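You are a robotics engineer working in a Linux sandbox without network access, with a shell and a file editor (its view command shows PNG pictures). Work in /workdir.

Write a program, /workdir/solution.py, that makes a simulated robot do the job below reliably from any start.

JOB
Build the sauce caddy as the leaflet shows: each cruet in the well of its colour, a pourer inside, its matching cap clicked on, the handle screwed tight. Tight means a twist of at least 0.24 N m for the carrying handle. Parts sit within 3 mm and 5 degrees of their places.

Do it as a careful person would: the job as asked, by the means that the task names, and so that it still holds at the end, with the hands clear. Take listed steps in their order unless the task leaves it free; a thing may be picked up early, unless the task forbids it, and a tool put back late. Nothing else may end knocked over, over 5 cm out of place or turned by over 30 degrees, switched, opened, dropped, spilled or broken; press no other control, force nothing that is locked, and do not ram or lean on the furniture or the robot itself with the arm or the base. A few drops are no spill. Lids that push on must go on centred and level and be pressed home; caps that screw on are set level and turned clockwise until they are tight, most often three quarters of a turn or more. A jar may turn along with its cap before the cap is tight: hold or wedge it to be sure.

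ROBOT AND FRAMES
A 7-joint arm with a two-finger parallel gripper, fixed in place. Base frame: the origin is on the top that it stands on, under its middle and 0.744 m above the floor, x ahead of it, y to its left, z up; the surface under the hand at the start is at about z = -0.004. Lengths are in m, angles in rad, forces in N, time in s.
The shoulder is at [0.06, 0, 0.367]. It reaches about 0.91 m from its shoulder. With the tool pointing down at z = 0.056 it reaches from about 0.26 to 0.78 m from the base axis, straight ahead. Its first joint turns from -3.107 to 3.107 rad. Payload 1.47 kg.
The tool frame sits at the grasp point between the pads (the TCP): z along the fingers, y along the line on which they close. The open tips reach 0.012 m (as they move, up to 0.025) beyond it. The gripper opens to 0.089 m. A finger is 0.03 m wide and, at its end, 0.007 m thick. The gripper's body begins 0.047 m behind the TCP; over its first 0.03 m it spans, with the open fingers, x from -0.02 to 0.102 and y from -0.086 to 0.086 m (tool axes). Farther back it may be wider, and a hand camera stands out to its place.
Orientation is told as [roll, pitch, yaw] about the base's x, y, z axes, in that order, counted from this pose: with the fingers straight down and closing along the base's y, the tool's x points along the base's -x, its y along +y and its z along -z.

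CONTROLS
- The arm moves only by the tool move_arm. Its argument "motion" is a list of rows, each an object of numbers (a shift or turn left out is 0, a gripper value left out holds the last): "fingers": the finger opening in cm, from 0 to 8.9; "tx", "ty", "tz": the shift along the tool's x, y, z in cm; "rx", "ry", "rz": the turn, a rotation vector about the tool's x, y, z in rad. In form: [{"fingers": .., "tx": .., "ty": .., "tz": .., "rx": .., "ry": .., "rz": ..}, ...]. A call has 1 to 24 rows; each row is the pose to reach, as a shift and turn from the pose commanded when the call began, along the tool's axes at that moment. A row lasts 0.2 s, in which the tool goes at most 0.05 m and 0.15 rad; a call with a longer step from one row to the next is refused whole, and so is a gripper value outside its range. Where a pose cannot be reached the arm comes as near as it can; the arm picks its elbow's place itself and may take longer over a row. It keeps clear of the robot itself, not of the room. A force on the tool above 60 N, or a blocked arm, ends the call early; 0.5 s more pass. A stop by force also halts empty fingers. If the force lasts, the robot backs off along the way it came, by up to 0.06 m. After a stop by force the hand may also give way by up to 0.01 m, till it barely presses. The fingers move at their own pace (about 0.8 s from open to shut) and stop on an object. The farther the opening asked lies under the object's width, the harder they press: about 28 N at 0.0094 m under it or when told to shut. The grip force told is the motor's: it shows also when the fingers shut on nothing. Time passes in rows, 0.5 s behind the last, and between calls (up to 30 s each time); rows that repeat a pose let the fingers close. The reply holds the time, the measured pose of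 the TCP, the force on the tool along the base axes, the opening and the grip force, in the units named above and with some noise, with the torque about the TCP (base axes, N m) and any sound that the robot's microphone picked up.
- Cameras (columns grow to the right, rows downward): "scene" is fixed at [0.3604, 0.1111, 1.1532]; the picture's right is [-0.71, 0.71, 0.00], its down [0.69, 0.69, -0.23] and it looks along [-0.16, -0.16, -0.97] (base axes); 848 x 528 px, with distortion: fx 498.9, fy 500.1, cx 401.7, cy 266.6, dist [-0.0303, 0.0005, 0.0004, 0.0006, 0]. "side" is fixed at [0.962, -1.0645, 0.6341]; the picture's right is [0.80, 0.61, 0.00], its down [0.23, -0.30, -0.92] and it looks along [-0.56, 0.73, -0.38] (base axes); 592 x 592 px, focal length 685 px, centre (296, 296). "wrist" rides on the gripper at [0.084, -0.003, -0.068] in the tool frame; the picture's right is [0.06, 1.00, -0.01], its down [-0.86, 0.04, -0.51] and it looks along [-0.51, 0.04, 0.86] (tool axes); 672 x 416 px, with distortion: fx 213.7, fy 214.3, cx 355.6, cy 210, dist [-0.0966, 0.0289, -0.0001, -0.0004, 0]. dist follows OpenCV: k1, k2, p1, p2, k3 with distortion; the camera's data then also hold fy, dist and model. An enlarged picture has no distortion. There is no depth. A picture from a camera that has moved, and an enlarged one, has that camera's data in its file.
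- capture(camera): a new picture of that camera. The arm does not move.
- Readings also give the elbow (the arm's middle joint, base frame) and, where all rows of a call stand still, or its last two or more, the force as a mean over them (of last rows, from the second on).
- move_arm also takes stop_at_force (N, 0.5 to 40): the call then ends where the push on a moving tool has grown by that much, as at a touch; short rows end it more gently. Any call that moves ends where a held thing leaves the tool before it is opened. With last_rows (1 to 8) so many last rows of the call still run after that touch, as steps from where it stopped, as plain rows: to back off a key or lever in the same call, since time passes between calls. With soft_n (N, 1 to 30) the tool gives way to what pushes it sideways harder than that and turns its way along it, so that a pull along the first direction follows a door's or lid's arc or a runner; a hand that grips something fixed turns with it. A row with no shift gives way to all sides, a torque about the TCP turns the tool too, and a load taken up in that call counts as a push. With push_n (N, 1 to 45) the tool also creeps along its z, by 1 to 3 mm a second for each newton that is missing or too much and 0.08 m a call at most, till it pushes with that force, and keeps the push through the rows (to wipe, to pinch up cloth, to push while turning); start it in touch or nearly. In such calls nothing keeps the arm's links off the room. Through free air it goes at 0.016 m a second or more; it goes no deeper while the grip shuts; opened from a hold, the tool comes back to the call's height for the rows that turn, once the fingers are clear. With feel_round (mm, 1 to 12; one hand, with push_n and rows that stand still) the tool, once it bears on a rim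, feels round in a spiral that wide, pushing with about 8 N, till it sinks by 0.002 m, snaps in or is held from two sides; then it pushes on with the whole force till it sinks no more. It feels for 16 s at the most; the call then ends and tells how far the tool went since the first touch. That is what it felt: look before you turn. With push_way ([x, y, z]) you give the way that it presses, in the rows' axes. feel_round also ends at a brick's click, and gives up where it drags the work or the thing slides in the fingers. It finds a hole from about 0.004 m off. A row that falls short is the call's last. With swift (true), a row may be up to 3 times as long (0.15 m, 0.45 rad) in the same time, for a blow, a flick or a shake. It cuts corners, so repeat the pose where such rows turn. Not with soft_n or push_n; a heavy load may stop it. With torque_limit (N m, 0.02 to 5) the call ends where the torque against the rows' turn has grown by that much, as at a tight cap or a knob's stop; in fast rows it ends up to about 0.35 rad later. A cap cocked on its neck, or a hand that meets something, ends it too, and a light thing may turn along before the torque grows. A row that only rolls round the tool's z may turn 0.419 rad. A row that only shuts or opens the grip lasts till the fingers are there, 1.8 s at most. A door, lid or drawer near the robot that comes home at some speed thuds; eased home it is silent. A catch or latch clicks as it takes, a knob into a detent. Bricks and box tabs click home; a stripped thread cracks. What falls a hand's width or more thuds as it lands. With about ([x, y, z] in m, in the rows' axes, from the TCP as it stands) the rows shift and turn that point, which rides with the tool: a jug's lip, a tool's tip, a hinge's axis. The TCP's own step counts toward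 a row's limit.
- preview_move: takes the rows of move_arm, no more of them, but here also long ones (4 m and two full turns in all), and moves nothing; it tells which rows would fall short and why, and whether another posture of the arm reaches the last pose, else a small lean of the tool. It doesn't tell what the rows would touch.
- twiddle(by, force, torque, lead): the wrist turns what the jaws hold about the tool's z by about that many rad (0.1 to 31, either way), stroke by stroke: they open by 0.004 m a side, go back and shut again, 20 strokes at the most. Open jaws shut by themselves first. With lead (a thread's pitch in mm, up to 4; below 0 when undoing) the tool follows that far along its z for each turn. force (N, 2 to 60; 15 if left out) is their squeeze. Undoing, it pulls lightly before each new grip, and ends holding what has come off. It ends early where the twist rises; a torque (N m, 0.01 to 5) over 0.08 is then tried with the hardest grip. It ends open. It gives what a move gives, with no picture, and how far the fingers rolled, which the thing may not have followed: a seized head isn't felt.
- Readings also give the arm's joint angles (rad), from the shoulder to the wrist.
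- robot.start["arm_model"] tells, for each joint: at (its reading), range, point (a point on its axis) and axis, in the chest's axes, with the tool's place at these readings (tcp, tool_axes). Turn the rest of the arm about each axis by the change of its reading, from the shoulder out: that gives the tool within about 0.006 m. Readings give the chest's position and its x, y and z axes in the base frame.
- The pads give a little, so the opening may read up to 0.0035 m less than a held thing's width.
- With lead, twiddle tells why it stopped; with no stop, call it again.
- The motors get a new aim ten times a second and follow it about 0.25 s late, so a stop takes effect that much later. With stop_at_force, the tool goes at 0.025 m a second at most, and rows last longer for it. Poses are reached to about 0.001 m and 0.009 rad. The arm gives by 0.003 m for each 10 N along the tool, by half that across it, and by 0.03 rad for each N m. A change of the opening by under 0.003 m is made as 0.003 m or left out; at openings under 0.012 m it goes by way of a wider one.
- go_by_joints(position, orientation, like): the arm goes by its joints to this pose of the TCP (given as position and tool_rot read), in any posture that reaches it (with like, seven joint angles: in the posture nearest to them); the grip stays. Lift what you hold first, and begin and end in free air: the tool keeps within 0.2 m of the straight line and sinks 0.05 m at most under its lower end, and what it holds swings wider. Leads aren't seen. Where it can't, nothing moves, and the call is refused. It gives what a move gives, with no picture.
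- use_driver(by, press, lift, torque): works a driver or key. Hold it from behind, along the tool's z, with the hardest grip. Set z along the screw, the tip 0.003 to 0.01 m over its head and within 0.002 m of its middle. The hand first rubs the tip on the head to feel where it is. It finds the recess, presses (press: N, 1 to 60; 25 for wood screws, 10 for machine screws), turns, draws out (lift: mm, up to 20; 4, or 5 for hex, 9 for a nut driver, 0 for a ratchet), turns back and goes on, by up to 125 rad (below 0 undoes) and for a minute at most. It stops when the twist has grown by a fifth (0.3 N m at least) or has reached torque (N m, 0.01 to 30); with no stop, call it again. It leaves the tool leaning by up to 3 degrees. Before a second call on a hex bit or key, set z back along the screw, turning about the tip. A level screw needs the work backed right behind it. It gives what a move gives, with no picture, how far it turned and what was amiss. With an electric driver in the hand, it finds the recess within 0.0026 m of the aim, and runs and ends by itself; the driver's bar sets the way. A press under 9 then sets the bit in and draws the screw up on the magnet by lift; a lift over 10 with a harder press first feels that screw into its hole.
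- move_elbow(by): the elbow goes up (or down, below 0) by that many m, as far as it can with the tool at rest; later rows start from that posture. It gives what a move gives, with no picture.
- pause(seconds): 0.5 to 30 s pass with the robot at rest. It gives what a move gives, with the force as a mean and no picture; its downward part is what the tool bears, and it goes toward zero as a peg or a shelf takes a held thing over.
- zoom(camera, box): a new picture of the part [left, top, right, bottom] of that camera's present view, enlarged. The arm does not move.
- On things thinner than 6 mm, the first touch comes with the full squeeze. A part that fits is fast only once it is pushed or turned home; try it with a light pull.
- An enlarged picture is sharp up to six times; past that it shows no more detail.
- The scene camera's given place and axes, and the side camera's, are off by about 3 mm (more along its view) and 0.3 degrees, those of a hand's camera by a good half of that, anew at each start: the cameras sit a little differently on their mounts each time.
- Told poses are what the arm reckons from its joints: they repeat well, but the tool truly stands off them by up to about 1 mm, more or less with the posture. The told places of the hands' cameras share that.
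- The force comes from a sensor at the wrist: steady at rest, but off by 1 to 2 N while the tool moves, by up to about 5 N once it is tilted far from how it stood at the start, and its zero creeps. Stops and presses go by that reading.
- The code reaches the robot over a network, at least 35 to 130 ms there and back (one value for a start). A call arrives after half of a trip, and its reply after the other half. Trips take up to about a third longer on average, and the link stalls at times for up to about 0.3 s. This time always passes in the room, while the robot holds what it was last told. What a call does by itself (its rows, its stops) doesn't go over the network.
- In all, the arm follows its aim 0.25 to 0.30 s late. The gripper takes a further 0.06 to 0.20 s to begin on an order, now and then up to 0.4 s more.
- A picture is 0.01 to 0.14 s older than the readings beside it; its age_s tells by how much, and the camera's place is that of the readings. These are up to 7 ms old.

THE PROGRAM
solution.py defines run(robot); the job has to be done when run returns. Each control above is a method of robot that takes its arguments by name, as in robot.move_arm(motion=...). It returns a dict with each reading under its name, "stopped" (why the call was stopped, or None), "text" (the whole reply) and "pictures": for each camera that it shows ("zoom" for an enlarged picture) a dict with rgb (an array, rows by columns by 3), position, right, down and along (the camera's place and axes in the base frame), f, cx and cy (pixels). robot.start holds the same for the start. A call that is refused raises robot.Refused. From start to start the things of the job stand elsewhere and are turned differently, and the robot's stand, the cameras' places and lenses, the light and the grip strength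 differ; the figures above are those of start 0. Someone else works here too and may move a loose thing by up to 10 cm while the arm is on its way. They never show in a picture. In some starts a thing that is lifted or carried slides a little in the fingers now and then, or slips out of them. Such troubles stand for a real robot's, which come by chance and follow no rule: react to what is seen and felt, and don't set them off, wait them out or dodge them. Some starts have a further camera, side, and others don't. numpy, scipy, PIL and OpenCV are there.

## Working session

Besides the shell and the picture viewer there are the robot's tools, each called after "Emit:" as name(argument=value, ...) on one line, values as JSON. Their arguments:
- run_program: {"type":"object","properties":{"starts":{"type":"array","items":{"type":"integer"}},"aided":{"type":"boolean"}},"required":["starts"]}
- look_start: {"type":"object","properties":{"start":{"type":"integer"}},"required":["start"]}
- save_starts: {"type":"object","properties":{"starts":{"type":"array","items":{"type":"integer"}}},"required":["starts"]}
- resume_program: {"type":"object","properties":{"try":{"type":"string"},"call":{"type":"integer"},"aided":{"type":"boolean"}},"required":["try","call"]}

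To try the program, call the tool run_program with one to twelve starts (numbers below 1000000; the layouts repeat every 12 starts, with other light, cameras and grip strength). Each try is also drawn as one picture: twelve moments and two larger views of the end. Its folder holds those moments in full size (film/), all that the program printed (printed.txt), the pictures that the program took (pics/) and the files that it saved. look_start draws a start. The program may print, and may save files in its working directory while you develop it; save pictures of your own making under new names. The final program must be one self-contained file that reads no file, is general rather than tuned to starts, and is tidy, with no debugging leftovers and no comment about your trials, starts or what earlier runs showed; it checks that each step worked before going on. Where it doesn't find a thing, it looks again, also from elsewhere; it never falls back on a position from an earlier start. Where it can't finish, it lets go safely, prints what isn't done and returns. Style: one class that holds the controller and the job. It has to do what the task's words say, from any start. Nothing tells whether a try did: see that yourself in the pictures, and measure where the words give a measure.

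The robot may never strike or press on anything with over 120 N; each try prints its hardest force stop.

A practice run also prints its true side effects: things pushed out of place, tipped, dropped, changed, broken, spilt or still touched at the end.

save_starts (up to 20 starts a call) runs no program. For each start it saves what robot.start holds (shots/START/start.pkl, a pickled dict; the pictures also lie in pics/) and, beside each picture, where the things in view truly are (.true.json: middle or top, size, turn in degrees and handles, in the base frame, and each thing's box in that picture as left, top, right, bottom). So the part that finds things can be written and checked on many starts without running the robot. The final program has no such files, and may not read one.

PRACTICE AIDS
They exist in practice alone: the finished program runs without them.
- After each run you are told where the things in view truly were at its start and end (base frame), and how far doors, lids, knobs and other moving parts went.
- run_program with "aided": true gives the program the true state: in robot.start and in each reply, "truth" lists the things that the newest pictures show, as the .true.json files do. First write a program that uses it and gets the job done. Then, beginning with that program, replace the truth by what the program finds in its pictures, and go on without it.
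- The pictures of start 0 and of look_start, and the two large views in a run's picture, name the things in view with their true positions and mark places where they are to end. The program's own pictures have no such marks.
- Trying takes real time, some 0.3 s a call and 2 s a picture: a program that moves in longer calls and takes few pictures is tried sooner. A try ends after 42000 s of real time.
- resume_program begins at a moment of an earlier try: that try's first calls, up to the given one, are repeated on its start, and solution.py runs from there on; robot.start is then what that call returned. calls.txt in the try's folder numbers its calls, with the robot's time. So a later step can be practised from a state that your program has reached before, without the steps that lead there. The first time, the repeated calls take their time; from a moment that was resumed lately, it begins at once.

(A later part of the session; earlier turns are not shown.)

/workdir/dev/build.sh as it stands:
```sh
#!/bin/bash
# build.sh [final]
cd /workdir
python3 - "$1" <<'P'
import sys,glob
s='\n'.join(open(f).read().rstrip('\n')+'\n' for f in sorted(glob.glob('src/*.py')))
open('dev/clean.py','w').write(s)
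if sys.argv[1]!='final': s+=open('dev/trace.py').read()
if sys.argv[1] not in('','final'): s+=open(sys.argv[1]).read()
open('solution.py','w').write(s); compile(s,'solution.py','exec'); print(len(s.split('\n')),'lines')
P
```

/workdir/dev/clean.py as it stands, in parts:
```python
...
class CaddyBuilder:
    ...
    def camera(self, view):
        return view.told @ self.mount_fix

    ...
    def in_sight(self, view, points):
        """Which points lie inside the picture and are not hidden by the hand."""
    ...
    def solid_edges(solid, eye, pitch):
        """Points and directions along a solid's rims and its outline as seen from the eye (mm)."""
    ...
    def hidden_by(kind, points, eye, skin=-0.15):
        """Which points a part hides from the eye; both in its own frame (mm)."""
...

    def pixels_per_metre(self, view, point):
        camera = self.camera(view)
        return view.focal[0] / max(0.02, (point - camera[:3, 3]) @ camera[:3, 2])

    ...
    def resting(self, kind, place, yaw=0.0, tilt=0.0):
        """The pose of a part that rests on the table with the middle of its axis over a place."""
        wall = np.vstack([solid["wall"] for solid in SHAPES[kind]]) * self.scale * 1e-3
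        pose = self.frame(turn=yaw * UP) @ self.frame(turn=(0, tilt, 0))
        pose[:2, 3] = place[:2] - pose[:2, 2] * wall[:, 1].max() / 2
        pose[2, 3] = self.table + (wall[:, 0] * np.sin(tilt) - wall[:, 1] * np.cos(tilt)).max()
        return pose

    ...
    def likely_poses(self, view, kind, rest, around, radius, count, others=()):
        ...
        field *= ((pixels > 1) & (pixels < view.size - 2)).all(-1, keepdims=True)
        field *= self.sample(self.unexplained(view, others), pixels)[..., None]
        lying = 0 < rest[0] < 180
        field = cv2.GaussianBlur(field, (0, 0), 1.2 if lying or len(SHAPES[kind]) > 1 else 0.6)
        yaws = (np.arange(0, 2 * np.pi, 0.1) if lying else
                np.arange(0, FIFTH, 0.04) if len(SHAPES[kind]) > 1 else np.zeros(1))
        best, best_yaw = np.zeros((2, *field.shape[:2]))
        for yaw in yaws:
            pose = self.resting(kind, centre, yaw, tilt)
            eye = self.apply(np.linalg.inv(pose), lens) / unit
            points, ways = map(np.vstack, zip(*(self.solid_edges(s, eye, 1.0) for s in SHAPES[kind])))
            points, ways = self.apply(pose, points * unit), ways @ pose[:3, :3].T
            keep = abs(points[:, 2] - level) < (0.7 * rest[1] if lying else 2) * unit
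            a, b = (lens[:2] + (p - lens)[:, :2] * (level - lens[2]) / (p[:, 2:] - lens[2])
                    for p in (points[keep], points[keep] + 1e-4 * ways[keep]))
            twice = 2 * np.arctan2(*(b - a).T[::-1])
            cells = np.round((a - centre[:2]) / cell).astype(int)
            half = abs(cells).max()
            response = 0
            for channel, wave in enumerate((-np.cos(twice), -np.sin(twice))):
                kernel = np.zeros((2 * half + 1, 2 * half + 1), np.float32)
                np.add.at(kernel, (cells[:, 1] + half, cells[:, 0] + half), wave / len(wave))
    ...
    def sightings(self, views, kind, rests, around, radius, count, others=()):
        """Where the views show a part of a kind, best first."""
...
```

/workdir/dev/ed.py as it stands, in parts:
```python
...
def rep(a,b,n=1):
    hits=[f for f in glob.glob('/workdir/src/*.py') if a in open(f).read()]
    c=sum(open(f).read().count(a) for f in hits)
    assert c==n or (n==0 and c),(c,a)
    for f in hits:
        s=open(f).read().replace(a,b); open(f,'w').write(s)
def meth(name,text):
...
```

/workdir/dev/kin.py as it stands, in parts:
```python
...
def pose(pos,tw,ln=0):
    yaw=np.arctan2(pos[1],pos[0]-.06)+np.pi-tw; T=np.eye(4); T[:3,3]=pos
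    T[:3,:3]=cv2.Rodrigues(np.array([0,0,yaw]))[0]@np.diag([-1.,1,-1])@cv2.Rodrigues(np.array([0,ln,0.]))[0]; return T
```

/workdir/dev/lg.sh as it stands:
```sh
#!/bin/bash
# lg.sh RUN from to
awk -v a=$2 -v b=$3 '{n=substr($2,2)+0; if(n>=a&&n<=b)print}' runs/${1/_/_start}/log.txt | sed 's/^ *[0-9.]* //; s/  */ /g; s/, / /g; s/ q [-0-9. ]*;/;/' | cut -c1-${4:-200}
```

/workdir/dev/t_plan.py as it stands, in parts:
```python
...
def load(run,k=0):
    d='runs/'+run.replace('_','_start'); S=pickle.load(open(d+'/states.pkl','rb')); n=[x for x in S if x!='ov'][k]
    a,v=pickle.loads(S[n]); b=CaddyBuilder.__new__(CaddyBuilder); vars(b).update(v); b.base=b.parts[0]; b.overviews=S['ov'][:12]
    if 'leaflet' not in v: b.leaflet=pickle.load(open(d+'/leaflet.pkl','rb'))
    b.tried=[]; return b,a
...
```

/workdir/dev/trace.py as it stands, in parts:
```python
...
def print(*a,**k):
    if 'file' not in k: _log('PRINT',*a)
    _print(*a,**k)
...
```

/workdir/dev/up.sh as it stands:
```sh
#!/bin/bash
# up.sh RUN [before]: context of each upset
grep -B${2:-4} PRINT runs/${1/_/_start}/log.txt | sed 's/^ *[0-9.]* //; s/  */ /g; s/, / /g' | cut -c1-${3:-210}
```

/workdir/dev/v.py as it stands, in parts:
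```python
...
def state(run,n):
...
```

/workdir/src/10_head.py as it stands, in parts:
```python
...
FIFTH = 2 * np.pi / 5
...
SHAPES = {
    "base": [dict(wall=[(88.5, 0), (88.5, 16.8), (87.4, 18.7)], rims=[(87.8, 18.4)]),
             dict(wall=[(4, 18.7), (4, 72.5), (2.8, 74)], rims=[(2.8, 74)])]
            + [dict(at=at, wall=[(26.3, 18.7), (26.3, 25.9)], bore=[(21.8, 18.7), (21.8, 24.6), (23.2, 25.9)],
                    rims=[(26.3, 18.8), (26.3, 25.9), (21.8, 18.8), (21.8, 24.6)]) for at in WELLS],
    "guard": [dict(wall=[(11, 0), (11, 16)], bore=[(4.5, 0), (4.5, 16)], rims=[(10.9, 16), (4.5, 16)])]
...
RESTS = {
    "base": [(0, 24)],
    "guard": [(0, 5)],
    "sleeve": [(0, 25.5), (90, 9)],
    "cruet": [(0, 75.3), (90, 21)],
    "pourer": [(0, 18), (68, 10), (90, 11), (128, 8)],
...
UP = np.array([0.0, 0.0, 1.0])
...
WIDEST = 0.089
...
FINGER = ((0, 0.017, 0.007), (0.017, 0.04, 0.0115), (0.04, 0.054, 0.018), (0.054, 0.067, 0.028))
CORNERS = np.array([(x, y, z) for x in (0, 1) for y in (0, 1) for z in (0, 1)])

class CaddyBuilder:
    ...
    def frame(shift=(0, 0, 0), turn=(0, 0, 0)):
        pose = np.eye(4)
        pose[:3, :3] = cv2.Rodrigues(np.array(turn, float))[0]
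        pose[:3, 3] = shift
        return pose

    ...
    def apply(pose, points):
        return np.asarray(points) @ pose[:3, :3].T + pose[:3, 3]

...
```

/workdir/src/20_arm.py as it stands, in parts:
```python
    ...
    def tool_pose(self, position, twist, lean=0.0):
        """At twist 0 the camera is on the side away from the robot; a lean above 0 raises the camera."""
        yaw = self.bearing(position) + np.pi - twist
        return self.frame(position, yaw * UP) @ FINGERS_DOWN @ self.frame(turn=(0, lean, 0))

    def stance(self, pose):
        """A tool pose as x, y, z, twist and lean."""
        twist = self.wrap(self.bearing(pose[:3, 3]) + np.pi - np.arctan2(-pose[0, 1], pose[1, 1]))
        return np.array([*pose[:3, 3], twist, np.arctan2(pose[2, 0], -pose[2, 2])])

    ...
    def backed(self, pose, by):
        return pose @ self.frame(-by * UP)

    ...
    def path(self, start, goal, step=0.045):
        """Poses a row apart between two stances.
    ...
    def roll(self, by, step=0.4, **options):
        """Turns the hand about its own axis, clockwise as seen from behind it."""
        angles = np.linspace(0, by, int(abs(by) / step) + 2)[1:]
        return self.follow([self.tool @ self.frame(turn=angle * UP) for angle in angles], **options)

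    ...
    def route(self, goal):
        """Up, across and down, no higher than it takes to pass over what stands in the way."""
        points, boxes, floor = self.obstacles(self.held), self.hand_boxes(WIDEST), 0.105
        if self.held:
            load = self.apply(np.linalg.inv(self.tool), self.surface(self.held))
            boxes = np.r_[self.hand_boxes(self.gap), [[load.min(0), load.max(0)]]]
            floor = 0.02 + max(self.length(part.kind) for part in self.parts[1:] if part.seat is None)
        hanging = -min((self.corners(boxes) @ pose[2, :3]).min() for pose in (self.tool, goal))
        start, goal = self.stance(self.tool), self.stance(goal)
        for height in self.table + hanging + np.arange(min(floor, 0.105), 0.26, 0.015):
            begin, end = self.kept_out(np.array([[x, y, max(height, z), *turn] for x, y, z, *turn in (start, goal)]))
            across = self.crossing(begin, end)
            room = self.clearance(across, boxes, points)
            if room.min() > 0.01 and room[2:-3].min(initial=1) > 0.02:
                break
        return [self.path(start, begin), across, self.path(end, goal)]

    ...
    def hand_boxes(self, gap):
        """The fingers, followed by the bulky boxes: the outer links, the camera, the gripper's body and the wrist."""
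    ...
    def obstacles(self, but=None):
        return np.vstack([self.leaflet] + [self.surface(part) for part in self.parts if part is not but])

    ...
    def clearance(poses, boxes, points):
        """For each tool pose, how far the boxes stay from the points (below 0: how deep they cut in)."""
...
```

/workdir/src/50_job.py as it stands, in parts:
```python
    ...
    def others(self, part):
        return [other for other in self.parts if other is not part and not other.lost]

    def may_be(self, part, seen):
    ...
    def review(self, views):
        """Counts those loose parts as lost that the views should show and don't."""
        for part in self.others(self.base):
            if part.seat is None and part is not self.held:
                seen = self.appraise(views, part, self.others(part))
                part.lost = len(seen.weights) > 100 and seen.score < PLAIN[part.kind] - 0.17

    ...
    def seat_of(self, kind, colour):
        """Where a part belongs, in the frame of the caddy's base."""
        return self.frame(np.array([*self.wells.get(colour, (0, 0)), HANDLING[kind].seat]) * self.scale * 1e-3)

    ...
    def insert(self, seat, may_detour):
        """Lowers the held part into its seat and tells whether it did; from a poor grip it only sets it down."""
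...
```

```bash
cd /workdir; sed -n 251,520p src/50_job.py
```

```text
            tilt = np.radians(min((tilt for tilt, _ in RESTS[part.kind] if tilt), default=0))
        level = upright - np.sign(upright) * tilt
        return np.clip(np.clip(level, -0.35, 0.8), level - slack, level + slack), tilt

    def set_down(self, seat=None):
        """Sets the held part on a free piece of the table, from where it can be taken in a grip that suits a seat."""
        part = self.held
        lean, tilt = self.setting_lean(part, self.grip)
        spots = np.column_stack([self.roomy_places, np.full(len(self.roomy_places), self.table)])
        room = np.linalg.norm(self.obstacles(part)[:, :2] - spots[:, None, :2], axis=2).min(1)
        room *= self.seen_free(spots[:, None] + (CORNERS - 0.5) * [0.03, 0.03, 0]).mean(1)
        options = [(spot, twist) for spot in spots[np.argsort(-room)[:6 if tilt else 12]]
                   for twist in TWISTS[::6 if tilt else 2]]

        def touching(spot, twist):
            pose = self.holding_at(self.grip, spot, twist, lean)
            points = self.surface(self.posed(part, pose @ self.grip))
            fingers = self.apply(pose, self.corners(self.finger_boxes(self.gap)))
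            return self.frame(spot - [*points[:, :2].mean(0), min(*points[:, 2], *fingers[:, 2] - 0.002)]) @ pose

        def settled(pose):
            return self.resting(part.kind, self.middle(self.posed(part, pose)), np.arctan2(*pose[1::-1, 2]), tilt)

        poses = [touching(*option) for option in options]
        cost = self.awkwardness(poses, self.gap + 0.025, part, self.raised)
        if tilt and seat is not None:
            cost += [min(50, self.pickings(part, settled(pose @ self.grip), seat)[1].min()) for pose in poses]
        best = self.best_pose(poses, cost, self.raised, 0.06)
        if best is None:
            raise RuntimeError(f"there is no room to set the {part.kind} down")
        self.travel(self.raised(poses[best], 0.06))
        self.check_grip(self.look_at(part))
        self.go(self.raised(touching(*options[best]), 0.015), 0.02, stop_at_force=6)
        self.move(self.raised(self.tool, -0.022), 0.002, stop_at_force=4)
        self.let_go(0.025)
        part.pose, part.lost = settled(part.pose), True
        self.go(self.raised(self.tool, 0.06), 0.02)

    def seat_of(self, kind, colour):
        """Where a part belongs, in the frame of the caddy's base."""
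        return self.frame(np.array([*self.wells.get(colour, (0, 0)), HANDLING[kind].seat]) * self.scale * 1e-3)

    def guard_skew(self, pose):
        turn = self.base.pose[:3, :3].T @ pose[:3, :3]
        return self.wrap(np.arctan2(turn[1, 0], turn[0, 0]), FIFTH)

    def seatings(self, part, grip, seat):
        """The tool poses that have a gripped part in its seat, and what speaks against each."""
        foot, twists = (self.base.pose @ seat)[:3, 3], TWISTS
        if part.kind == "guard":
            twists = self.guard_skew(self.holding_at(grip, foot, 0) @ grip) + FIFTH * np.arange(-2, 3)
        poses = [self.holding_at(grip, foot, twist) for twist in twists]
        if not -0.55 < self.upright_lean(grip) < (1.3 if part.kind == "handle" else 0.75):
            return poses, np.full(len(poses), np.inf)
        return poses, self.awkwardness(poses, self.width(part.kind) + HANDLING[part.kind].spare, part, self.raised)

    def aim(self, seat):
        """Measures the caddy and the grip from just over a seat, and gives the tool pose that seats the part."""
        part = self.held
        self.confirm(self.base)
        foot = (self.base.pose @ seat)[:3, 3]
        twist = self.stance(self.frame(foot - self.tool[:3, 3]) @ self.tool)[3]
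        below = [other for other in self.parts if other.kind in ("cruet", "pourer") and other.seat is not None
                 and np.linalg.norm((other.seat - seat)[:2, 3]) < 0.005]
        view = self.look((self.middle(part) + foot) / 2, 0.1) if below else self.look_at(part)
        self.check_grip(view)
        if below:
            seen = self.fit(view, max(below, key=lambda other: other.seat[2, 3]), 0.002, others=self.parts)
            if seen.score > PLAIN[seen.kind]:
                foot[:2] = seen.pose[:2, 3]
        if part.kind == "guard":
            twist += self.guard_skew(self.holding_at(self.grip, foot, twist) @ self.grip)
        return self.holding_at(self.grip, foot, twist)

    def insert(self, seat, may_detour):
        """Lowers the held part into its seat and tells whether it did; from a poor grip it only sets it down."""
        part, unit = self.held, self.scale * 1e-3
        spec = HANDLING[part.kind]
        hover = max(spec.entry + 25, 120 - spec.seat) * unit
        poses, cost = self.seatings(part, self.grip, seat)
        cost += [0.05 * abs(self.stance(pose) - self.stance(self.tool))[3] for pose in poses]
        cost[cost > (DETOUR + 2 if may_detour else GRAZING)] = np.inf
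        best = self.best_pose(poses, cost, self.raised, hover)
        if best is None:
            self.set_down(seat)
            self.inspect(part, self.middle(part))
            return False
        self.travel(self.raised(poses[best], hover))
        pose = self.aim(seat)
        self.go(self.raised(pose, hover - 0.008), 0.01)
        self.go(self.raised(pose, (spec.entry + 4) * unit), 0.02, stop_at_force=6)
        for force in (5, 8):
            self.move(self.raised(pose, -0.008), 0.003, stop_at_force=force)
            self.log("SHORT", part.kind, (self.tool - pose)[:3, 3] * 1e3)
            if self.tool[2, 3] - pose[2, 3] < -0.0065:
                raise InterruptedError(f"the {part.kind} met no seat")
            if self.tool[2, 3] - pose[2, 3] < min(spec.guided, 9) * unit:
                return True
        if self.tool[2, 3] - pose[2, 3] > spec.guided * unit:
            self.follow([self.tool] * 3, push_n=10, feel_round=4, push_way=(-self.tool[2, :3]).tolist())
            self.log("FELT", part.kind, (self.tool - pose)[:3, 3] * 1e3)
        if self.tool[2, 3] - pose[2, 3] > spec.guided * unit and not self.snapped:
            raise InterruptedError(f"the {part.kind} did not go in")
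        return True

    def sight_in_seat(self, part, seat):
        """The best fit of a part in or a little over its seat."""
        self.confirm(self.base)
        seated, others = self.posed(part, self.base.pose @ seat), self.others(part)
        lifts = np.array([self.frame(by * UP) for by in np.arange(-0.002, 0.016, 0.0007)])
        view = self.look_at(seated)
        return max((self.fit(view, self.posed(part, start), 0.0015, rise=0.002, tilt=0.02, level=0.001,
                             others=others, trials=trials)
                    for start in self.spun(seated, 0.04) for trials in (start[None], None, lifts @ start)),
                   key=lambda fit: fit.score)

    def check_seated(self, part, seat):
        """Makes sure by eye that a part sits in its seat; the handle stands proud of it until it is screwed down."""
        seen, pose = self.sight_in_seat(part, seat), self.base.pose @ seat
        self.log("SEATED", part.kind, seen.score, (seen.pose - pose)[:3, 3] * 1e3, np.arccos(seen.pose[2, 2]))
        proud = 0.011 if part.kind == "handle" and part.seat is None else 0.004
        part.pose, part.lost = seen.pose, seen.score < PLAIN[part.kind] - 0.1
        if part.lost:
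            raise InterruptedError(f"the {part.kind} is not in its seat")
        if seen.pose[2, 3] - pose[2, 3] > proud or seen.pose[2, 2] < np.cos(0.12):
            raise InterruptedError(f"the {part.kind} sits proud or askew")
        if part.kind == "cap" and not self.snapped:
            raise InterruptedError("the cap did not click")
        part.pose, part.seat = pose, seat

    # ------------------------------------------------------------------ fastening

    def screw_tight(self, handle):
        """Turns the handle down its post, stroke by stroke, until it is tight."""
        width, pushes = self.width("handle"), itertools.cycle((9, 9, 16, 3))
        height = (HANDLING["handle"].tips + 4) * self.scale * 1e-3 + self.tip_reach(width)
        self.travel(self.tool_pose(handle.pose[:3, 3] + (height + 0.05) * UP, WOUND_BACK), width + 0.02)
        for _ in range(20):
            self.confirm(self.base)
            pose = self.tool_pose(handle.pose[:3, 3] + height * UP, self.stance(self.tool)[3])
            self.go(self.raised(pose, 0.035), 0.02, stop_at_force=8)
            self.go(pose, 0.02, stop_at_force=8)
            self.grasp(handle, width)
            tight = not self.roll(STROKE, 0.066, push_n=3, torque_limit=0.1) and self.tighten(next(pushes))
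            self.let_go(0.02)
            self.go(self.raised(self.tool, 0.05), 0.02)
            if tight:
                self.check_seated(handle, handle.seat)
                return
            self.roll(FACET * round((WOUND_BACK - self.joints[6]) / FACET))
            self.keep_posture()
        raise RuntimeError("the handle did not get tight")

    def tighten(self, push):
        """Pins the caddy to the table by its handle, turns on slowly and tells whether the twist came up."""
        twists, lowest = [0.0, 0.0], self.tool[2, 3] - 0.008
        while len(twists) < 42 and self.joints[6] < 3.0 and self.tool[2, 3] > lowest:
            self.press(push)
            self.roll(0.025)
            twists.append(self.reply["moment"][2])
            if np.median(twists[-3:]) > 1.5 * TIGHT:
                return True
            if len(twists) > 16 and max(twists[-14:]) < 0.5 * TIGHT:
                break
        return sum(twist > 1.2 * TIGHT for twist in twists) >= 4

    def click_on(self, top):
        """Presses on a cap's top with the shut fingertips."""
        twist, lean = self.stance(self.tool)[3:]
        pose = self.tool_pose(top, twist, lean) @ self.frame((np.clip(0.1 * lean, -0.012, 0.012), 0, -self.tip_reach(0)))
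        self.go(self.raised(self.tool, 0.04), 0.02)
        self.set_fingers(0.0)
        self.go(self.raised(pose, 0.012), 0.02)
        self.move(self.raised(pose, -0.008), 0.003, stop_at_force=4)
        self.press(50)
        self.ease_off()

    # ------------------------------------------------------------------ the job

    def install(self, kind, colour):
        """Does one step of the leaflet; after an upset it backs off, looks for what is lost and tries again."""
        seat = self.seat_of(kind, colour)
        part = min((part for part in self.parts if part.kind == kind and part.seat is None
                    and part.colour in (None, colour)),
                   key=lambda part: np.linalg.norm((part.pose - self.base.pose)[:2, 3]))
        self.tried, self.snapped = [], False
        for attempt in range(16):
            try:
                fell_on_seat = part.lost and np.linalg.norm((part.pose - self.base.pose @ seat)[:2, 3]) < 0.02
                if fell_on_seat and not self.base.lost and self.sight_in_seat(part, seat).score > PLAIN[kind]:
                    self.check_seated(part, seat)
                while lost := [other for other in (self.base, part, *self.parts) if other.lost]:
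                    self.search(lost[0])
                if part.seat is None and not self.put_in(part, seat, attempt % 4 < 3):
                    continue
                if kind == "handle":
                    self.screw_tight(part)
                return
            except InterruptedError as upset:
                self.recover(upset)
        raise RuntimeError(f"the {kind} could not be put in")

    def put_in(self, part, seat, may_detour):
        """Brings a part to its seat and tells whether it got there, rather than only to a better spot."""
        if not self.held:
            self.pick(part, seat)
        if not self.insert(seat, may_detour):
            return False
        put = part.pose
        if part.kind == "cap":
            self.press(46)
        self.let_go(HANDLING[part.kind].spare)
        part.pose = put
        if part.kind == "cap" and not self.snapped:
            self.click_on(self.apply(put, self.length("cap") * UP))
        if self.stance(self.tool)[4] > 0.8:
            self.go(self.backed(self.tool, 0.04), 0.02)
        self.go(self.raised(self.tool, max(0.06, self.table + 0.16 - self.tool[2, 3])), 0.02)
        self.check_seated(part, seat)
        return True

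    def recover(self, upset):
        print(f"Trying again: {upset}.")
        self.back_off()
        if self.knocks > 2:
            raise RuntimeError("the arm keeps meeting something") from upset

    def back_off(self):
        """Lifts the hand clear of the work."""
        try:
            self.move(self.raised(self.tool, np.clip(self.table + 0.24 - self.tool[2, 3], 0, 0.07)), 0.02)
        except InterruptedError as upset:
            print(f"While backing off, {upset}.")

    def give_up(self):
        """Leaves what the hand holds on the table, or else on whatever is under it."""
        try:
            if self.held:
                self.back_off()
                self.set_down()
        except (RuntimeError, InterruptedError, self.robot.Refused):
            if self.held:
                self.held = None
                self.move(self.raised(self.tool, self.table + 0.03 - self.tool[2, 3]), 0.01, stop_at_force=4)
                self.let_go(0.02)

    def build(self):
        to_do = list(STEPS)
        try:
            self.get_ready()
            self.measure_base()
            self.find_parts()
            while to_do:
                self.install(*to_do[0])
                to_do.pop(0)
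            print("The caddy is built.")
        except (RuntimeError, InterruptedError, self.robot.Refused) as trouble:
            self.give_up()
            print(f"Stopped: {trouble}. Not done:", ", ".join(f"{colour or 'the'} {kind}" for kind, colour in to_do))
        self.back_off()


def run(robot):
    CaddyBuilder(robot).build()
```

```bash
cd /workdir; dev/up.sh 024_165 14 230
```

```text
#468 . m3 P[0.313 0.059 0.183 1.199 -0.019] g51.2 F [-0.1 -0.1 -0.5] Mz 0.00 q 0.1 -0.5 0.2 3.0 0.2 0.7 1.1 ; 
#469 confirm view108 base 0.53 shown 0.45 d [-0.2 0.0 0.0] yaw -0.002
#470 fit view109 pourer 0.87 shown 0.91 d [1.2 -0.7 0.3] rot [-0.01 -0.002 -0.0]
#470 fit view109 pourer 0.87 shown 0.91 d [1.2 -0.8 0.4] rot [-0.01 -0.002 -0.0]
#470 fit view109 pourer 0.87 shown 0.71 d [1.3 -1.0 0.5] rot [-0.013 -0.005 -0.0]
#470 SEATED pourer 0.8727 [1.1992 -0.7899 0.4076] 0.0102
#470 > install pourer yellow
#470 > pick pourer/None@[160.6 432.5 -2.2] P[-0.05 0.036 0.089 -0.318 3.142]
#471 POSE P[0.16 0.432 0.033 0.45 0.2] cost 6.9614 6.9614
#472 . m1 P[0.314 0.06 0.183 1.199 -0.024] g51.2 F [0.3 -0.3 -0.2] Mz 0.00 q 0.1 -0.5 0.2 2.9 0.2 0.7 1.1 ; 
#473 . m5 P[0.283 0.155 0.172 1.019 0.0] g44.0 F [0.3 -1.4 2.4] Mz 0.02 q 0.4 -0.4 0.3 2.9 0.2 0.6 0.9 ; heard: thud
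#474 . go_by_joints P[0.283 0.155 0.172 1.022 -0.002] g44.0 F [-0.2 -1.1 2.1] Mz 0.02 q 0.5 -0.4 0.1 2.9 0.1 0.6 1.0 ; 
#475 . m5 P[0.232 0.242 0.167 0.805 0.025] g49.3 F [8.5 -26.7 36.5] Mz -0.17 q 0.7 -0.3 0.3 2.8 0.0 0.6 0.8 ; 
#476 . m2 P[0.238 0.228 0.159 0.854 -0.003] g44.8 F [1.8 -10.9 13.2] Mz -0.09 q 0.7 -0.3 0.2 2.9 0.2 0.5 0.7 ; 
#476 PRINT Trying again: the hand did not get where it was sent.
--
#487 . m1 P[0.161 0.432 0.032 -1.354 0.204] g24.4 F [0.3 0.1 0.3] Mz 0.02 q 1.1 0.6 0.2 2.3 0.4 0.3 -1.8 ; 
#488 . m3 P[0.161 0.432 0.052 -1.353 0.204] g24.4 F [0.2 0.2 -0.3] Mz 0.01 q 1.1 0.5 0.2 2.3 0.4 0.3 -1.8 ; 
#489 . m3 P[0.168 0.429 0.092 -1.37 0.204] g24.4 F [0.1 0.1 -0.1] Mz 0.02 q 1.1 0.4 0.2 2.4 0.4 0.4 -1.8 ; 
#490 fit view112 pourer 0.73 shown 0.81 d [0.1 -0.4 -0.3] rot [-0.001 0.006 -0.0]
#490 fit view112 pourer 0.73 shown 0.81 d [0.1 -0.4 -0.3] rot [-0.001 0.006 -0.0]
#490 > insert P[-0.05 0.036 0.089 -0.318 3.142] True
#491 POSE P[0.254 0.1 0.121 -2.699 0.199] cost 4.0641 4.0641
#492 . m5 P[0.168 0.428 0.225 -1.371 0.204] g24.4 F [0.2 0.1 -0.4] Mz 0.02 q 1.1 0.0 0.1 2.3 0.3 0.8 -1.7 ; 
#493 . m9 P[0.213 0.291 0.225 -1.944 0.0] g24.4 F [0.1 0.6 -0.1] Mz 0.02 q 1.1 -0.3 -0.0 2.7 -0.0 0.8 -1.9 ; 
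#494 . m4 P[0.259 0.212 0.226 -2.337 -0.0] g24.4 F [0.0 0.1 0.0] Mz 0.01 q 1.0 -0.5 -0.2 2.8 -0.1 0.8 -2.2 ; 
#495 . m7 P[0.273 0.11 0.226 -2.7 0.196] g24.4 F [0.2 0.3 -0.1] Mz 0.01 q 0.8 -0.6 -0.4 2.8 -0.2 1.0 -2.6 ; 
#496 . go_by_joints P[0.273 0.111 0.226 -2.7 0.196] g24.4 F [0.2 0.0 -0.1] Mz 0.01 q 0.5 -0.5 -0.1 2.8 0.0 1.0 -2.8 ; 
#497 . m3 P[0.254 0.1 0.159 -2.703 0.196] g24.4 F [0.2 0.2 0.1] Mz 0.02 q 0.5 -0.4 -0.1 3.0 0.0 0.8 -2.8 ; 
#498 confirm view113 base 0.19 shown 0.33 d [-6.2 -1.0 0.1] yaw 0.101
#498 PRINT Trying again: the base is not where it was.
--
#579 . m10 P[0.357 0.034 0.245 1.429 0.005] g24.1 F [0.2 -0.4 -0.1] Mz 0.02 q -0.0 -0.5 0.1 2.7 0.1 0.9 1.4 ; 
#580 . m9 P[0.318 0.132 0.223 1.135 -0.002] g24.1 F [0.1 0.0 -0.2] Mz 0.01 q 0.3 -0.5 0.2 2.8 0.1 0.8 1.0 ; 
#581 . m8 P[0.256 0.203 0.201 0.9 -0.005] g24.1 F [0.3 -0.1 -0.2] Mz 0.02 q 0.5 -0.5 0.3 2.9 0.2 0.7 0.7 ; 
#582 . go_by_joints P[0.256 0.202 0.2 0.901 -0.005] g24.1 F [0.2 -0.2 0.1] Mz 0.01 q 0.7 -0.4 0.1 2.9 0.1 0.7 0.8 ; 
#583 . m9 P[0.17 0.25 0.175 0.605 0.002] g24.1 F [0.2 0.3 -0.1] Mz 0.02 q 1.0 -0.4 0.2 2.9 0.1 0.6 0.5 ; 
#584 . m14 P[0.082 0.309 0.136 0.146 0.194] g24.1 F [0.0 0.0 -0.2] Mz 0.02 q 1.2 -0.2 0.3 3.0 0.1 0.1 0.1 ; 
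#585 . go_by_joints P[0.082 0.309 0.136 0.148 0.192] g24.1 F [0.2 -0.1 -0.2] Mz 0.03 q 1.3 -0.2 0.2 3.0 0.0 0.1 0.2 ; 
#586 . m2 P[0.082 0.309 0.092 0.146 0.199] g24.1 F [-0.1 -0.8 -1.3] Mz 0.02 q 1.9 0.1 -0.5 2.9 -0.9 -0.1 0.9 ; 
#587 fit view150 pourer 0.69 shown 0.80 d [0.3 0.5 0.2] rot [0.015 -0.004 0.0]
#587 fit view150 pourer 0.68 shown 0.80 d [0.2 0.4 -0.0] rot [0.021 -0.004 -0.0]
#588 . m3 {'stop_at_force': 6} P[0.082 0.309 0.048 0.148 0.203] g24.1 F [0.3 -0.1 0.1] Mz 0.02 q 2.1 0.5 -0.8 2.8 -1.0 -0.4 1.0 ; 
#589 . m12 {'stop_at_force': 4} P[0.082 0.309 0.032 0.148 0.201] g24.1 F [0.4 0.0 0.4] Mz 0.03 q 2.1 0.6 -0.7 2.8 -0.8 -0.5 0.9 ; STOP stopped in row 11: the force
#590 . m1 P[0.082 0.309 0.032 0.148 0.201] g48.7 F [0.2 0.1 0.1] Mz 0.02 q 2.1 0.6 -0.7 2.8 -0.8 -0.5 0.9 ; 
#591 . m3 P[0.082 0.308 0.092 0.147 0.199] g48.7 F [0.0 0.1 -0.3] Mz 0.01 q 1.8 0.1 -0.5 2.9 -0.9 -0.1 0.9 ; 
#591 PRINT Stopped: the base was not found. Not done: yellow pourer black pourer white pourer green cap red cap yellow cap black cap white cap
```

```bash
cd /workdir; cat dev/t_plan.py; dev/lg.sh 024_165 470 482 220; dev/lg.sh 024_165 498 578 170 | grep -v "^#[0-9]* \. " | head -60
```

```text
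import sys,time; sys.path.insert(0,'dev')
from v import *
def load(run,k=0):
    d='runs/'+run.replace('_','_start'); S=pickle.load(open(d+'/states.pkl','rb')); n=[x for x in S if x!='ov'][k]
    a,v=pickle.loads(S[n]); b=CaddyBuilder.__new__(CaddyBuilder); vars(b).update(v); b.base=b.parts[0]; b.overviews=S['ov'][:12]
    if 'leaflet' not in v: b.leaflet=pickle.load(open(d+'/leaflet.pkl','rb'))
    b.tried=[]; return b,a
if __name__=='__main__':
  for run in sys.argv[1:]:
    out=[]; det=0
    for k in range(18):
        try: b,(kind,colour)=load(run,k)
        except IndexError: break
        part=min((p for p in b.parts if p.kind==kind and p.seat is None and p.colour in(None,colour)),key=lambda p:np.linalg.norm((p.pose-b.base.pose)[:2,3]))
        poses,cost=b.pickings(part,part.pose,b.seat_of(kind,colour)); i=cost.argmin()
        r=b.route(b.backed(poses[i],.1)); L=np.linalg.norm(np.diff([p[:3,3] for p in r[1]],axis=0),axis=1).sum()-np.linalg.norm((r[1][0]-r[1][-1])[:3,3]); det+=L>.05
        room=b.clearance([poses[i]],b.hand_boxes(.05),b.leaflet)[0]
        if cost[i]>9 or room<.02: out.append('%s%s c%.1f t%.1f l%.1f room%.0f'%(kind,np.round(part.pose[:2,3],2),cost[i],*b.stance(poses[i])[3:],room*1e3))
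    print(run,int(run[4:])%12,'det',det,' | '.join(out),flush=True)
#470 fit view109 pourer 0.87 shown 0.91 d [1.2 -0.7 0.3] rot [-0.01 -0.002 -0.0]
#470 fit view109 pourer 0.87 shown 0.91 d [1.2 -0.8 0.4] rot [-0.01 -0.002 -0.0]
#470 fit view109 pourer 0.87 shown 0.71 d [1.3 -1.0 0.5] rot [-0.013 -0.005 -0.0]
#470 SEATED pourer 0.8727 [1.1992 -0.7899 0.4076] 0.0102
#470 > install pourer yellow
#470 > pick pourer/None@[160.6 432.5 -2.2] P[-0.05 0.036 0.089 -0.318 3.142]
#471 POSE P[0.16 0.432 0.033 0.45 0.2] cost 6.9614 6.9614
#472 . m1 P[0.314 0.06 0.183 1.199 -0.024] g51.2 F [0.3 -0.3 -0.2] Mz 0.00; 
#473 . m5 P[0.283 0.155 0.172 1.019 0.0] g44.0 F [0.3 -1.4 2.4] Mz 0.02; heard: thud
#474 . go_by_joints P[0.283 0.155 0.172 1.022 -0.002] g44.0 F [-0.2 -1.1 2.1] Mz 0.02; 
#475 . m5 P[0.232 0.242 0.167 0.805 0.025] g49.3 F [8.5 -26.7 36.5] Mz -0.17; 
#476 . m2 P[0.238 0.228 0.159 0.854 -0.003] g44.8 F [1.8 -10.9 13.2] Mz -0.09; 
#476 PRINT Trying again: the hand did not get where it was sent.
#476 > back_off
#477 . m4 P[0.238 0.23 0.225 0.851 -0.012] g42.3 F [0.4 0.1 -0.4] Mz 0.01; 
#477 > pick pourer/None@[160.6 432.5 -2.2] P[-0.05 0.036 0.089 -0.318 3.142]
#478 POSE P[0.161 0.432 0.033 -1.351 0.2] cost 7.0 7.0
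#479 . m1 P[0.237 0.23 0.224 0.855 -0.01] g42.3 F [0.4 0.0 -0.4] Mz 0.00; 
#480 . m11 P[0.21 0.322 0.181 -0.218 -0.002] g42.3 F [0.2 0.0 -0.1] Mz 0.01; 
#481 . m13 P[0.178 0.423 0.13 -1.398 0.195] g42.3 F [0.2 0.1 -0.1] Mz 0.01; 
#482 . go_by_joints P[0.178 0.423 0.13 -1.395 0.195] g42.3 F [0.1 0.0 0.1] Mz 0.02; 
#498 confirm view113 base 0.19 shown 0.33 d [-6.2 -1.0 0.1] yaw 0.101
#498 PRINT Trying again: the base is not where it was.
#498 > back_off
#499 > search base/None@[311.2 120.9 -2.2]
#510 fit view114 cap 0.65 shown 1.00 d [-1.2 0.3 -0.0] rot [0.0 0.0 0.0]
#510 fit view115 cap 0.83 shown 1.00 d [-1.1 0.4 -0.0] rot [0.0 0.0 0.0]
#510 fit view117 cap 0.95 shown 1.00 d [-1.4 0.4 -0.0] rot [0.0 0.0 0.0]
#510 fit view114 cap 0.86 shown 0.74 d [-1.1 -0.4 0.0] rot [0.0 0.0 0.0]
#510 fit view114 cap 0.88 shown 1.00 d [0.2 0.1 -0.0] rot [0.0 0.0 0.0]
#510 fit view115 cap 0.92 shown 1.00 d [-0.0 -0.1 -0.0] rot [0.0 0.0 0.0]
#510 fit view115 cap 0.92 shown 1.00 d [-1.6 0.1 -0.0] rot [0.0 0.0 0.0]
#510 fit view114 cap 0.31 shown 0.83 d [3.3 -1.8 -0.0] rot [0.0 0.0 0.0]
#510 fit view115 cap 0.23 shown 1.00 d [1.0 -1.0 0.0] rot [0.0 0.0 0.0]
#510 fit view116 cap 0.26 shown 0.77 d [1.0 1.3 -0.0] rot [0.0 0.0 0.0]
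#510 fit view117 cap 0.30 shown 1.00 d [1.9 4.9 0.0] rot [0.0 0.0 0.0]
#510 sightings base 
#524 sightings base 
#537 sightings base 
#554 sightings base 
#575 sightings base 
#575 > give_up
#575 > back_off
#576 > set_down
#577 POSE P[0.082 0.309 0.032 0.149 0.199] cost 0.8031 0.8031
```

View /workdir/runs/024_start165/film.png

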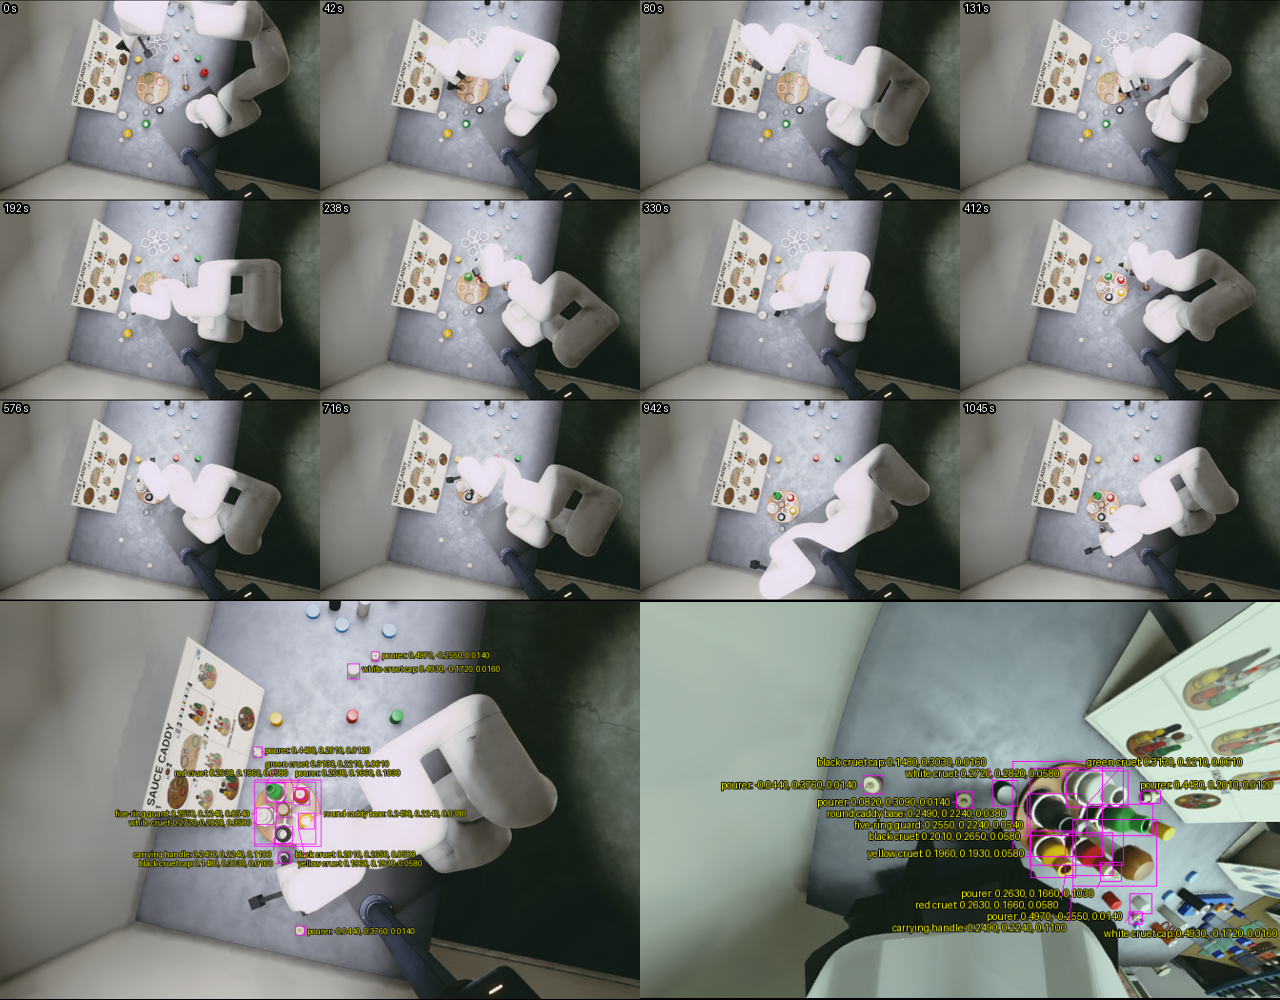

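```bash
cd /workdir; cat dev/v.py; cat > /tmp/t1.py <<'E'
import sys; sys.path.insert(0,'dev')
from t_plan import *
b,a=load('024_165',10); print(a,b.scale,b.table,b.stance(b.tool),b.gap)
goal=b.backed(b.tool_pose(np.array([.16,.432,.033]),.45,.2),.1)
up,ac,dn=b.route(goal)
pts=b.obstacles()
for g in (WIDEST,.0512,.042): print(g,np.round(b.clearance(ac,b.hand_boxes(g),pts)*1e3))
print(np.round([b.stance(p) for p in ac],3))
E
python3 /tmp/t1.py
```

```text
import sys,os; os.environ['OMP_NUM_THREADS']='1'; sys.path.insert(0,'/workdir/dev')
from common import *
exec(open('/workdir/dev/clean.py').read())
np.set_printoptions(precision=3,suppress=True,linewidth=200)
_C={}
def views(run):
    if run not in _C: _C[run]=pickle.load(open(glob.glob(f'/workdir/runs/{run.replace("_","_start")}/views.pkl')[0],'rb'))
    return _C[run]
def state(run,n):
    d=views(run)[n]; b=CaddyBuilder.__new__(CaddyBuilder); b.tool=d['tool']; b.gap=d['gap']; b.mount_fix=d['fix']; b.scale=d['scale']; b.table=d['table']; b.held=None
    b.parts=[]
    for k,c,P,h,seat in d['parts']:
        b.parts.append(SimpleNamespace(kind=k,colour=c,pose=P,seat=seat))
        if h: b.held=b.parts[-1]; b.grip=np.linalg.inv(b.tool)@P
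    b.base=b.parts[0] if b.parts else None; b.log=lambda *a:None
    v=b.view_of(dict(d,rgb=cv2.imdecode(d['rgb'],1))); v.fits=d['fits']; v.n=n
    return b,v
def overlay(b,v,parts,z=1.5,others=()):
    im=cv2.resize(v.rgb[:,:,::-1].astype(np.uint8),None,fx=z,fy=z,interpolation=cv2.INTER_CUBIC)
    for p in parts:
        P,W,_=b.edges_seen(v,p,others)
        for u in (b.project(v,b.apply(p.pose,P))+.5)*z-.5: cv2.circle(im,(int(u[0]*16),int(u[1]*16)),10,(255,0,255),-1,cv2.LINE_AA,4)
    return im
def grid(ims,cols,out='/tmp/v.png'):
    while len(ims)%cols: ims.append(ims[0]*0)
    cv2.imwrite(out,np.vstack([np.hstack(ims[i:i+cols]) for i in range(0,len(ims),cols)]))
if __name__=='__main__':
    ims=[]; A=[(a.split(':')[0],n) for a in sys.argv[1:] for n in a.split(':')[1].split(',')]
    z=1.4 if len(A)==1 else 1 if len(A)<5 else .7
    for run,n in A:
        b,v=state(run,int(n.rstrip('r')))
        im=overlay(b,v,[] if n[-1]=='r' else [SimpleNamespace(kind=f[0],pose=f[2]) for f in v.fits],z)
        cv2.putText(im,f'{run}:{n} '+' '.join('%.2f'%f[3] for f in v.fits),(5,18),0,.55,(0,255,255),2); ims.append(im)
    grid(ims,1 if len(A)==1 else 2 if len(A)<5 else 3)
('pourer', 'yellow') 1.0569177020777119 -0.0022299951492471097 [ 0.313  0.059  0.183  1.199 -0.019] 0.0512
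0.089 [21. 22. 28. 25. 21. 25. 35. 40. 40. 40. 40. 40. 40. 40. 40. 40. 40. 40.]
0.0512 [ 9.  1.  7.  5.  9. 22. 39. 40. 40. 40. 40. 40. 40. 40. 40. 40. 40. 40.]
0.042 [ 8. -1.  3.  2.  7. 23. 40. 40. 40. 40. 40. 40. 40. 40. 40. 40. 40. 40.]
[[0.315 0.078 0.181 1.167 0.   ]
 [0.314 0.1   0.178 1.13  0.   ]
 [0.306 0.119 0.176 1.093 0.   ]
 [0.295 0.138 0.173 1.056 0.   ]
 [0.283 0.155 0.17  1.018 0.   ]
 [0.269 0.171 0.168 0.98  0.   ]
 [0.255 0.186 0.165 0.941 0.   ]
 [0.245 0.206 0.162 0.9   0.   ]
 [0.236 0.226 0.159 0.858 0.   ]
 [0.226 0.248 0.156 0.814 0.   ]
 [0.215 0.271 0.152 0.767 0.   ]
 [0.204 0.295 0.149 0.718 0.   ]
 [0.192 0.321 0.145 0.665 0.   ]
 [0.179 0.348 0.141 0.61  0.   ]
 [0.166 0.377 0.137 0.551 0.   ]
 [0.152 0.408 0.132 0.488 0.   ]
 [0.148 0.417 0.131 0.47  0.084]
 [0.148 0.417 0.131 0.47  0.2  ]]
```

```bash
cd /workdir; cat dev/ed.py; cat > /tmp/e.py <<'E'
import sys; sys.path.insert(0,'dev')
from ed import *
rep('''        points, boxes, floor = self.obstacles(self.held), self.hand_boxes(WIDEST), 0.105
''','''        points, boxes, floor = self.obstacles(self.held), np.r_[self.hand_boxes(WIDEST), [JAWS]], 0.105
''')
rep('''CORNERS = np''','''JAWS = ((-0.015, -0.045, -0.047), (0.015, 0.045, 0.025))  # the box that the fingertips sweep as they close
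CORNERS = np''')
meth('edges_seen','''    def unhidden(self, points, lens, parts):
        """Which points none of the parts hides from the lens."""
        keep = np.ones(len(points), bool)
        for part in parts:
            if keep.any() and np.linalg.norm(part.pose[:2, 3] - points[:, :2].mean(0)) < 0.13:
                to_part = np.linalg.inv(part.pose) / (self.scale * 1e-3)
                keep[keep] = ~self.hidden_by(part.kind, self.apply(to_part, points[keep]), self.apply(to_part, lens), 0.3)
        return keep

    def edges_seen(self, view, part, others=()):
        """The edge points of a part that the view can show, their directions (part's frame, m) and their share."""
        unit, lens, pieces = self.scale * 1e-3, self.camera(view)[:3, 3], self.pieces(part)
        points, ways, count = [], [], 0
        for piece in pieces:
            eye = self.apply(np.linalg.inv(piece.pose), lens) / unit
            pitch = max(2.5 * np.linalg.norm(eye) / view.focal[0], 3.0 if len(SHAPES[part.kind]) > 1 else 0.7)
            own, along = map(np.vstack, zip(*(self.solid_edges(s, eye, pitch) for s in SHAPES[piece.kind])))
            world = self.apply(piece.pose, own * unit)
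            keep = ~self.hidden_by(piece.kind, own, eye)
            keep[keep] = self.unhidden(world[keep], lens, [other for other in pieces if other is not piece])
            count += keep.sum()
            keep &= self.in_sight(view, world)
            keep[keep] = self.unhidden(world[keep], lens, others)
            points.append(world[keep])
            ways.append(along[keep] @ piece.pose[:3, :3].T)
        points = self.apply(np.linalg.inv(part.pose), np.vstack(points))
        return points, np.vstack(ways) @ part.pose[:3, :3], len(points) / max(count, 1)
''')
rep('''            pose = self.resting(kind, centre, yaw, tilt)
            eye = self.apply(np.linalg.inv(pose), lens) / unit
            points, ways = map(np.vstack, zip(*(self.solid_edges(s, eye, 1.0) for s in SHAPES[kind])))
            points, ways = self.apply(pose, points * unit), ways @ pose[:3, :3].T
            keep = abs(points[:, 2] - level) < (0.7 * rest[1] if lying else 2) * unit
''','''            points, ways = self.all_edges(SimpleNamespace(kind=kind, pose=self.resting(kind, centre, yaw, tilt)), lens)
            keep = abs(points[:, 2] - level) < (0.7 * rest[1] if lying else 2) * unit
            if not keep.any():
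                return []
''')
rep('''    def pixels_per_metre(self''','''    def all_edges(self, part, lens):
        """A part's edge points and their directions in the base frame, whether hidden or not."""
        unit, points, ways = self.scale * 1e-3, [], []
        for piece in self.pieces(part):
            for solid in SHAPES[piece.kind]:
                own, along = self.solid_edges(solid, self.apply(np.linalg.inv(piece.pose), lens) / unit, 1.0)
                points.append(self.apply(piece.pose, own * unit))
                ways.append(along @ piece.pose[:3, :3].T)
        return np.vstack(points), np.vstack(ways)

    def pixels_per_metre(self''')
rep('''        return [other for other in self.parts if other is not part and not other.lost]
''','''        """The parts in known places, apart from one and what rides on it."""
        return [other for other in self.parts
                if other is not part and not other.lost and (part is not self.base or other.seat is None)]
''')
rep('''            if part.seat is None and part is not self.held:
                seen = self.appraise''','''            if part is not self.held:
                seen = self.appraise''')
rep('''"base": [(0, 24)],''','''"base": [(0, 24), (0, 49), (0, 93.5), (0, 118)],''')
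E
python3 /tmp/e.py; dev/build.sh
cat > dev/t_base.py <<'E'
import sys,time; sys.path.insert(0,'dev')
from t_plan import *
run='024_165'; b,a=load(run,10); b.log=lambda *a:None
for ns,rad in (((114,115,116,117),.2),(range(118,126),.45),(range(126,134),.9)):
    vs=[state(run,n)[1] for n in ns]; t=time.time()
    H=b.sightings(vs,'base',RESTS['base'],b.base.pose[:3,3],rad,2,b.others(b.base))
    print(time.time()-t)
    for h in H[:3]:
        m=[np.linalg.norm(np.roll(h.paint,-k,axis=0)-b.base.paint) for k in range(5)]
        P=h.pose@b.frame(turn=np.argmin(m)*FIFTH*UP)
        print(h.pose[:3,3],h.score,np.round(m,2),'green',(P@b.seat_of('cruet','green'))[:2,3])
E
python3 dev/t_base.py
```

```text
import glob
def rep(a,b,n=1):
    hits=[f for f in glob.glob('/workdir/src/*.py') if a in open(f).read()]
    c=sum(open(f).read().count(a) for f in hits)
    assert c==n or (n==0 and c),(c,a)
    for f in hits:
        s=open(f).read().replace(a,b); open(f,'w').write(s)
def meth(name,text):
    import re
    for f in glob.glob('/workdir/src/*.py'):
        s=open(f).read()
        m=re.search(r'(    @staticmethod\n)?    def %s\(.*?(?=\n    @staticmethod|\n    def |\n    # ---|\n\ndef |\Z)'%name,s,re.S)
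        if m:
            open(f,'w').write(s[:m.start()]+(text.strip('\n')+'\n' if text else '')+s[m.end()+(0 if text else 1):]); return
    raise KeyError(name)
1660 lines
14.57230257987976
[ 0.25   0.224 -0.002] 0.5048858805601529 [1.3  2.73 2.64 2.68 2.58] green [0.311 0.218]
35.11001396179199
[ 0.249  0.224 -0.002] 0.5187340602164416 [1.14 2.74 2.75 2.67 2.63] green [0.31  0.218]
43.8039014339447
[ 0.251  0.225 -0.002] 0.46927883547958993 [1.97 2.8  3.21 3.14 2.7 ] green [0.312 0.219]
```

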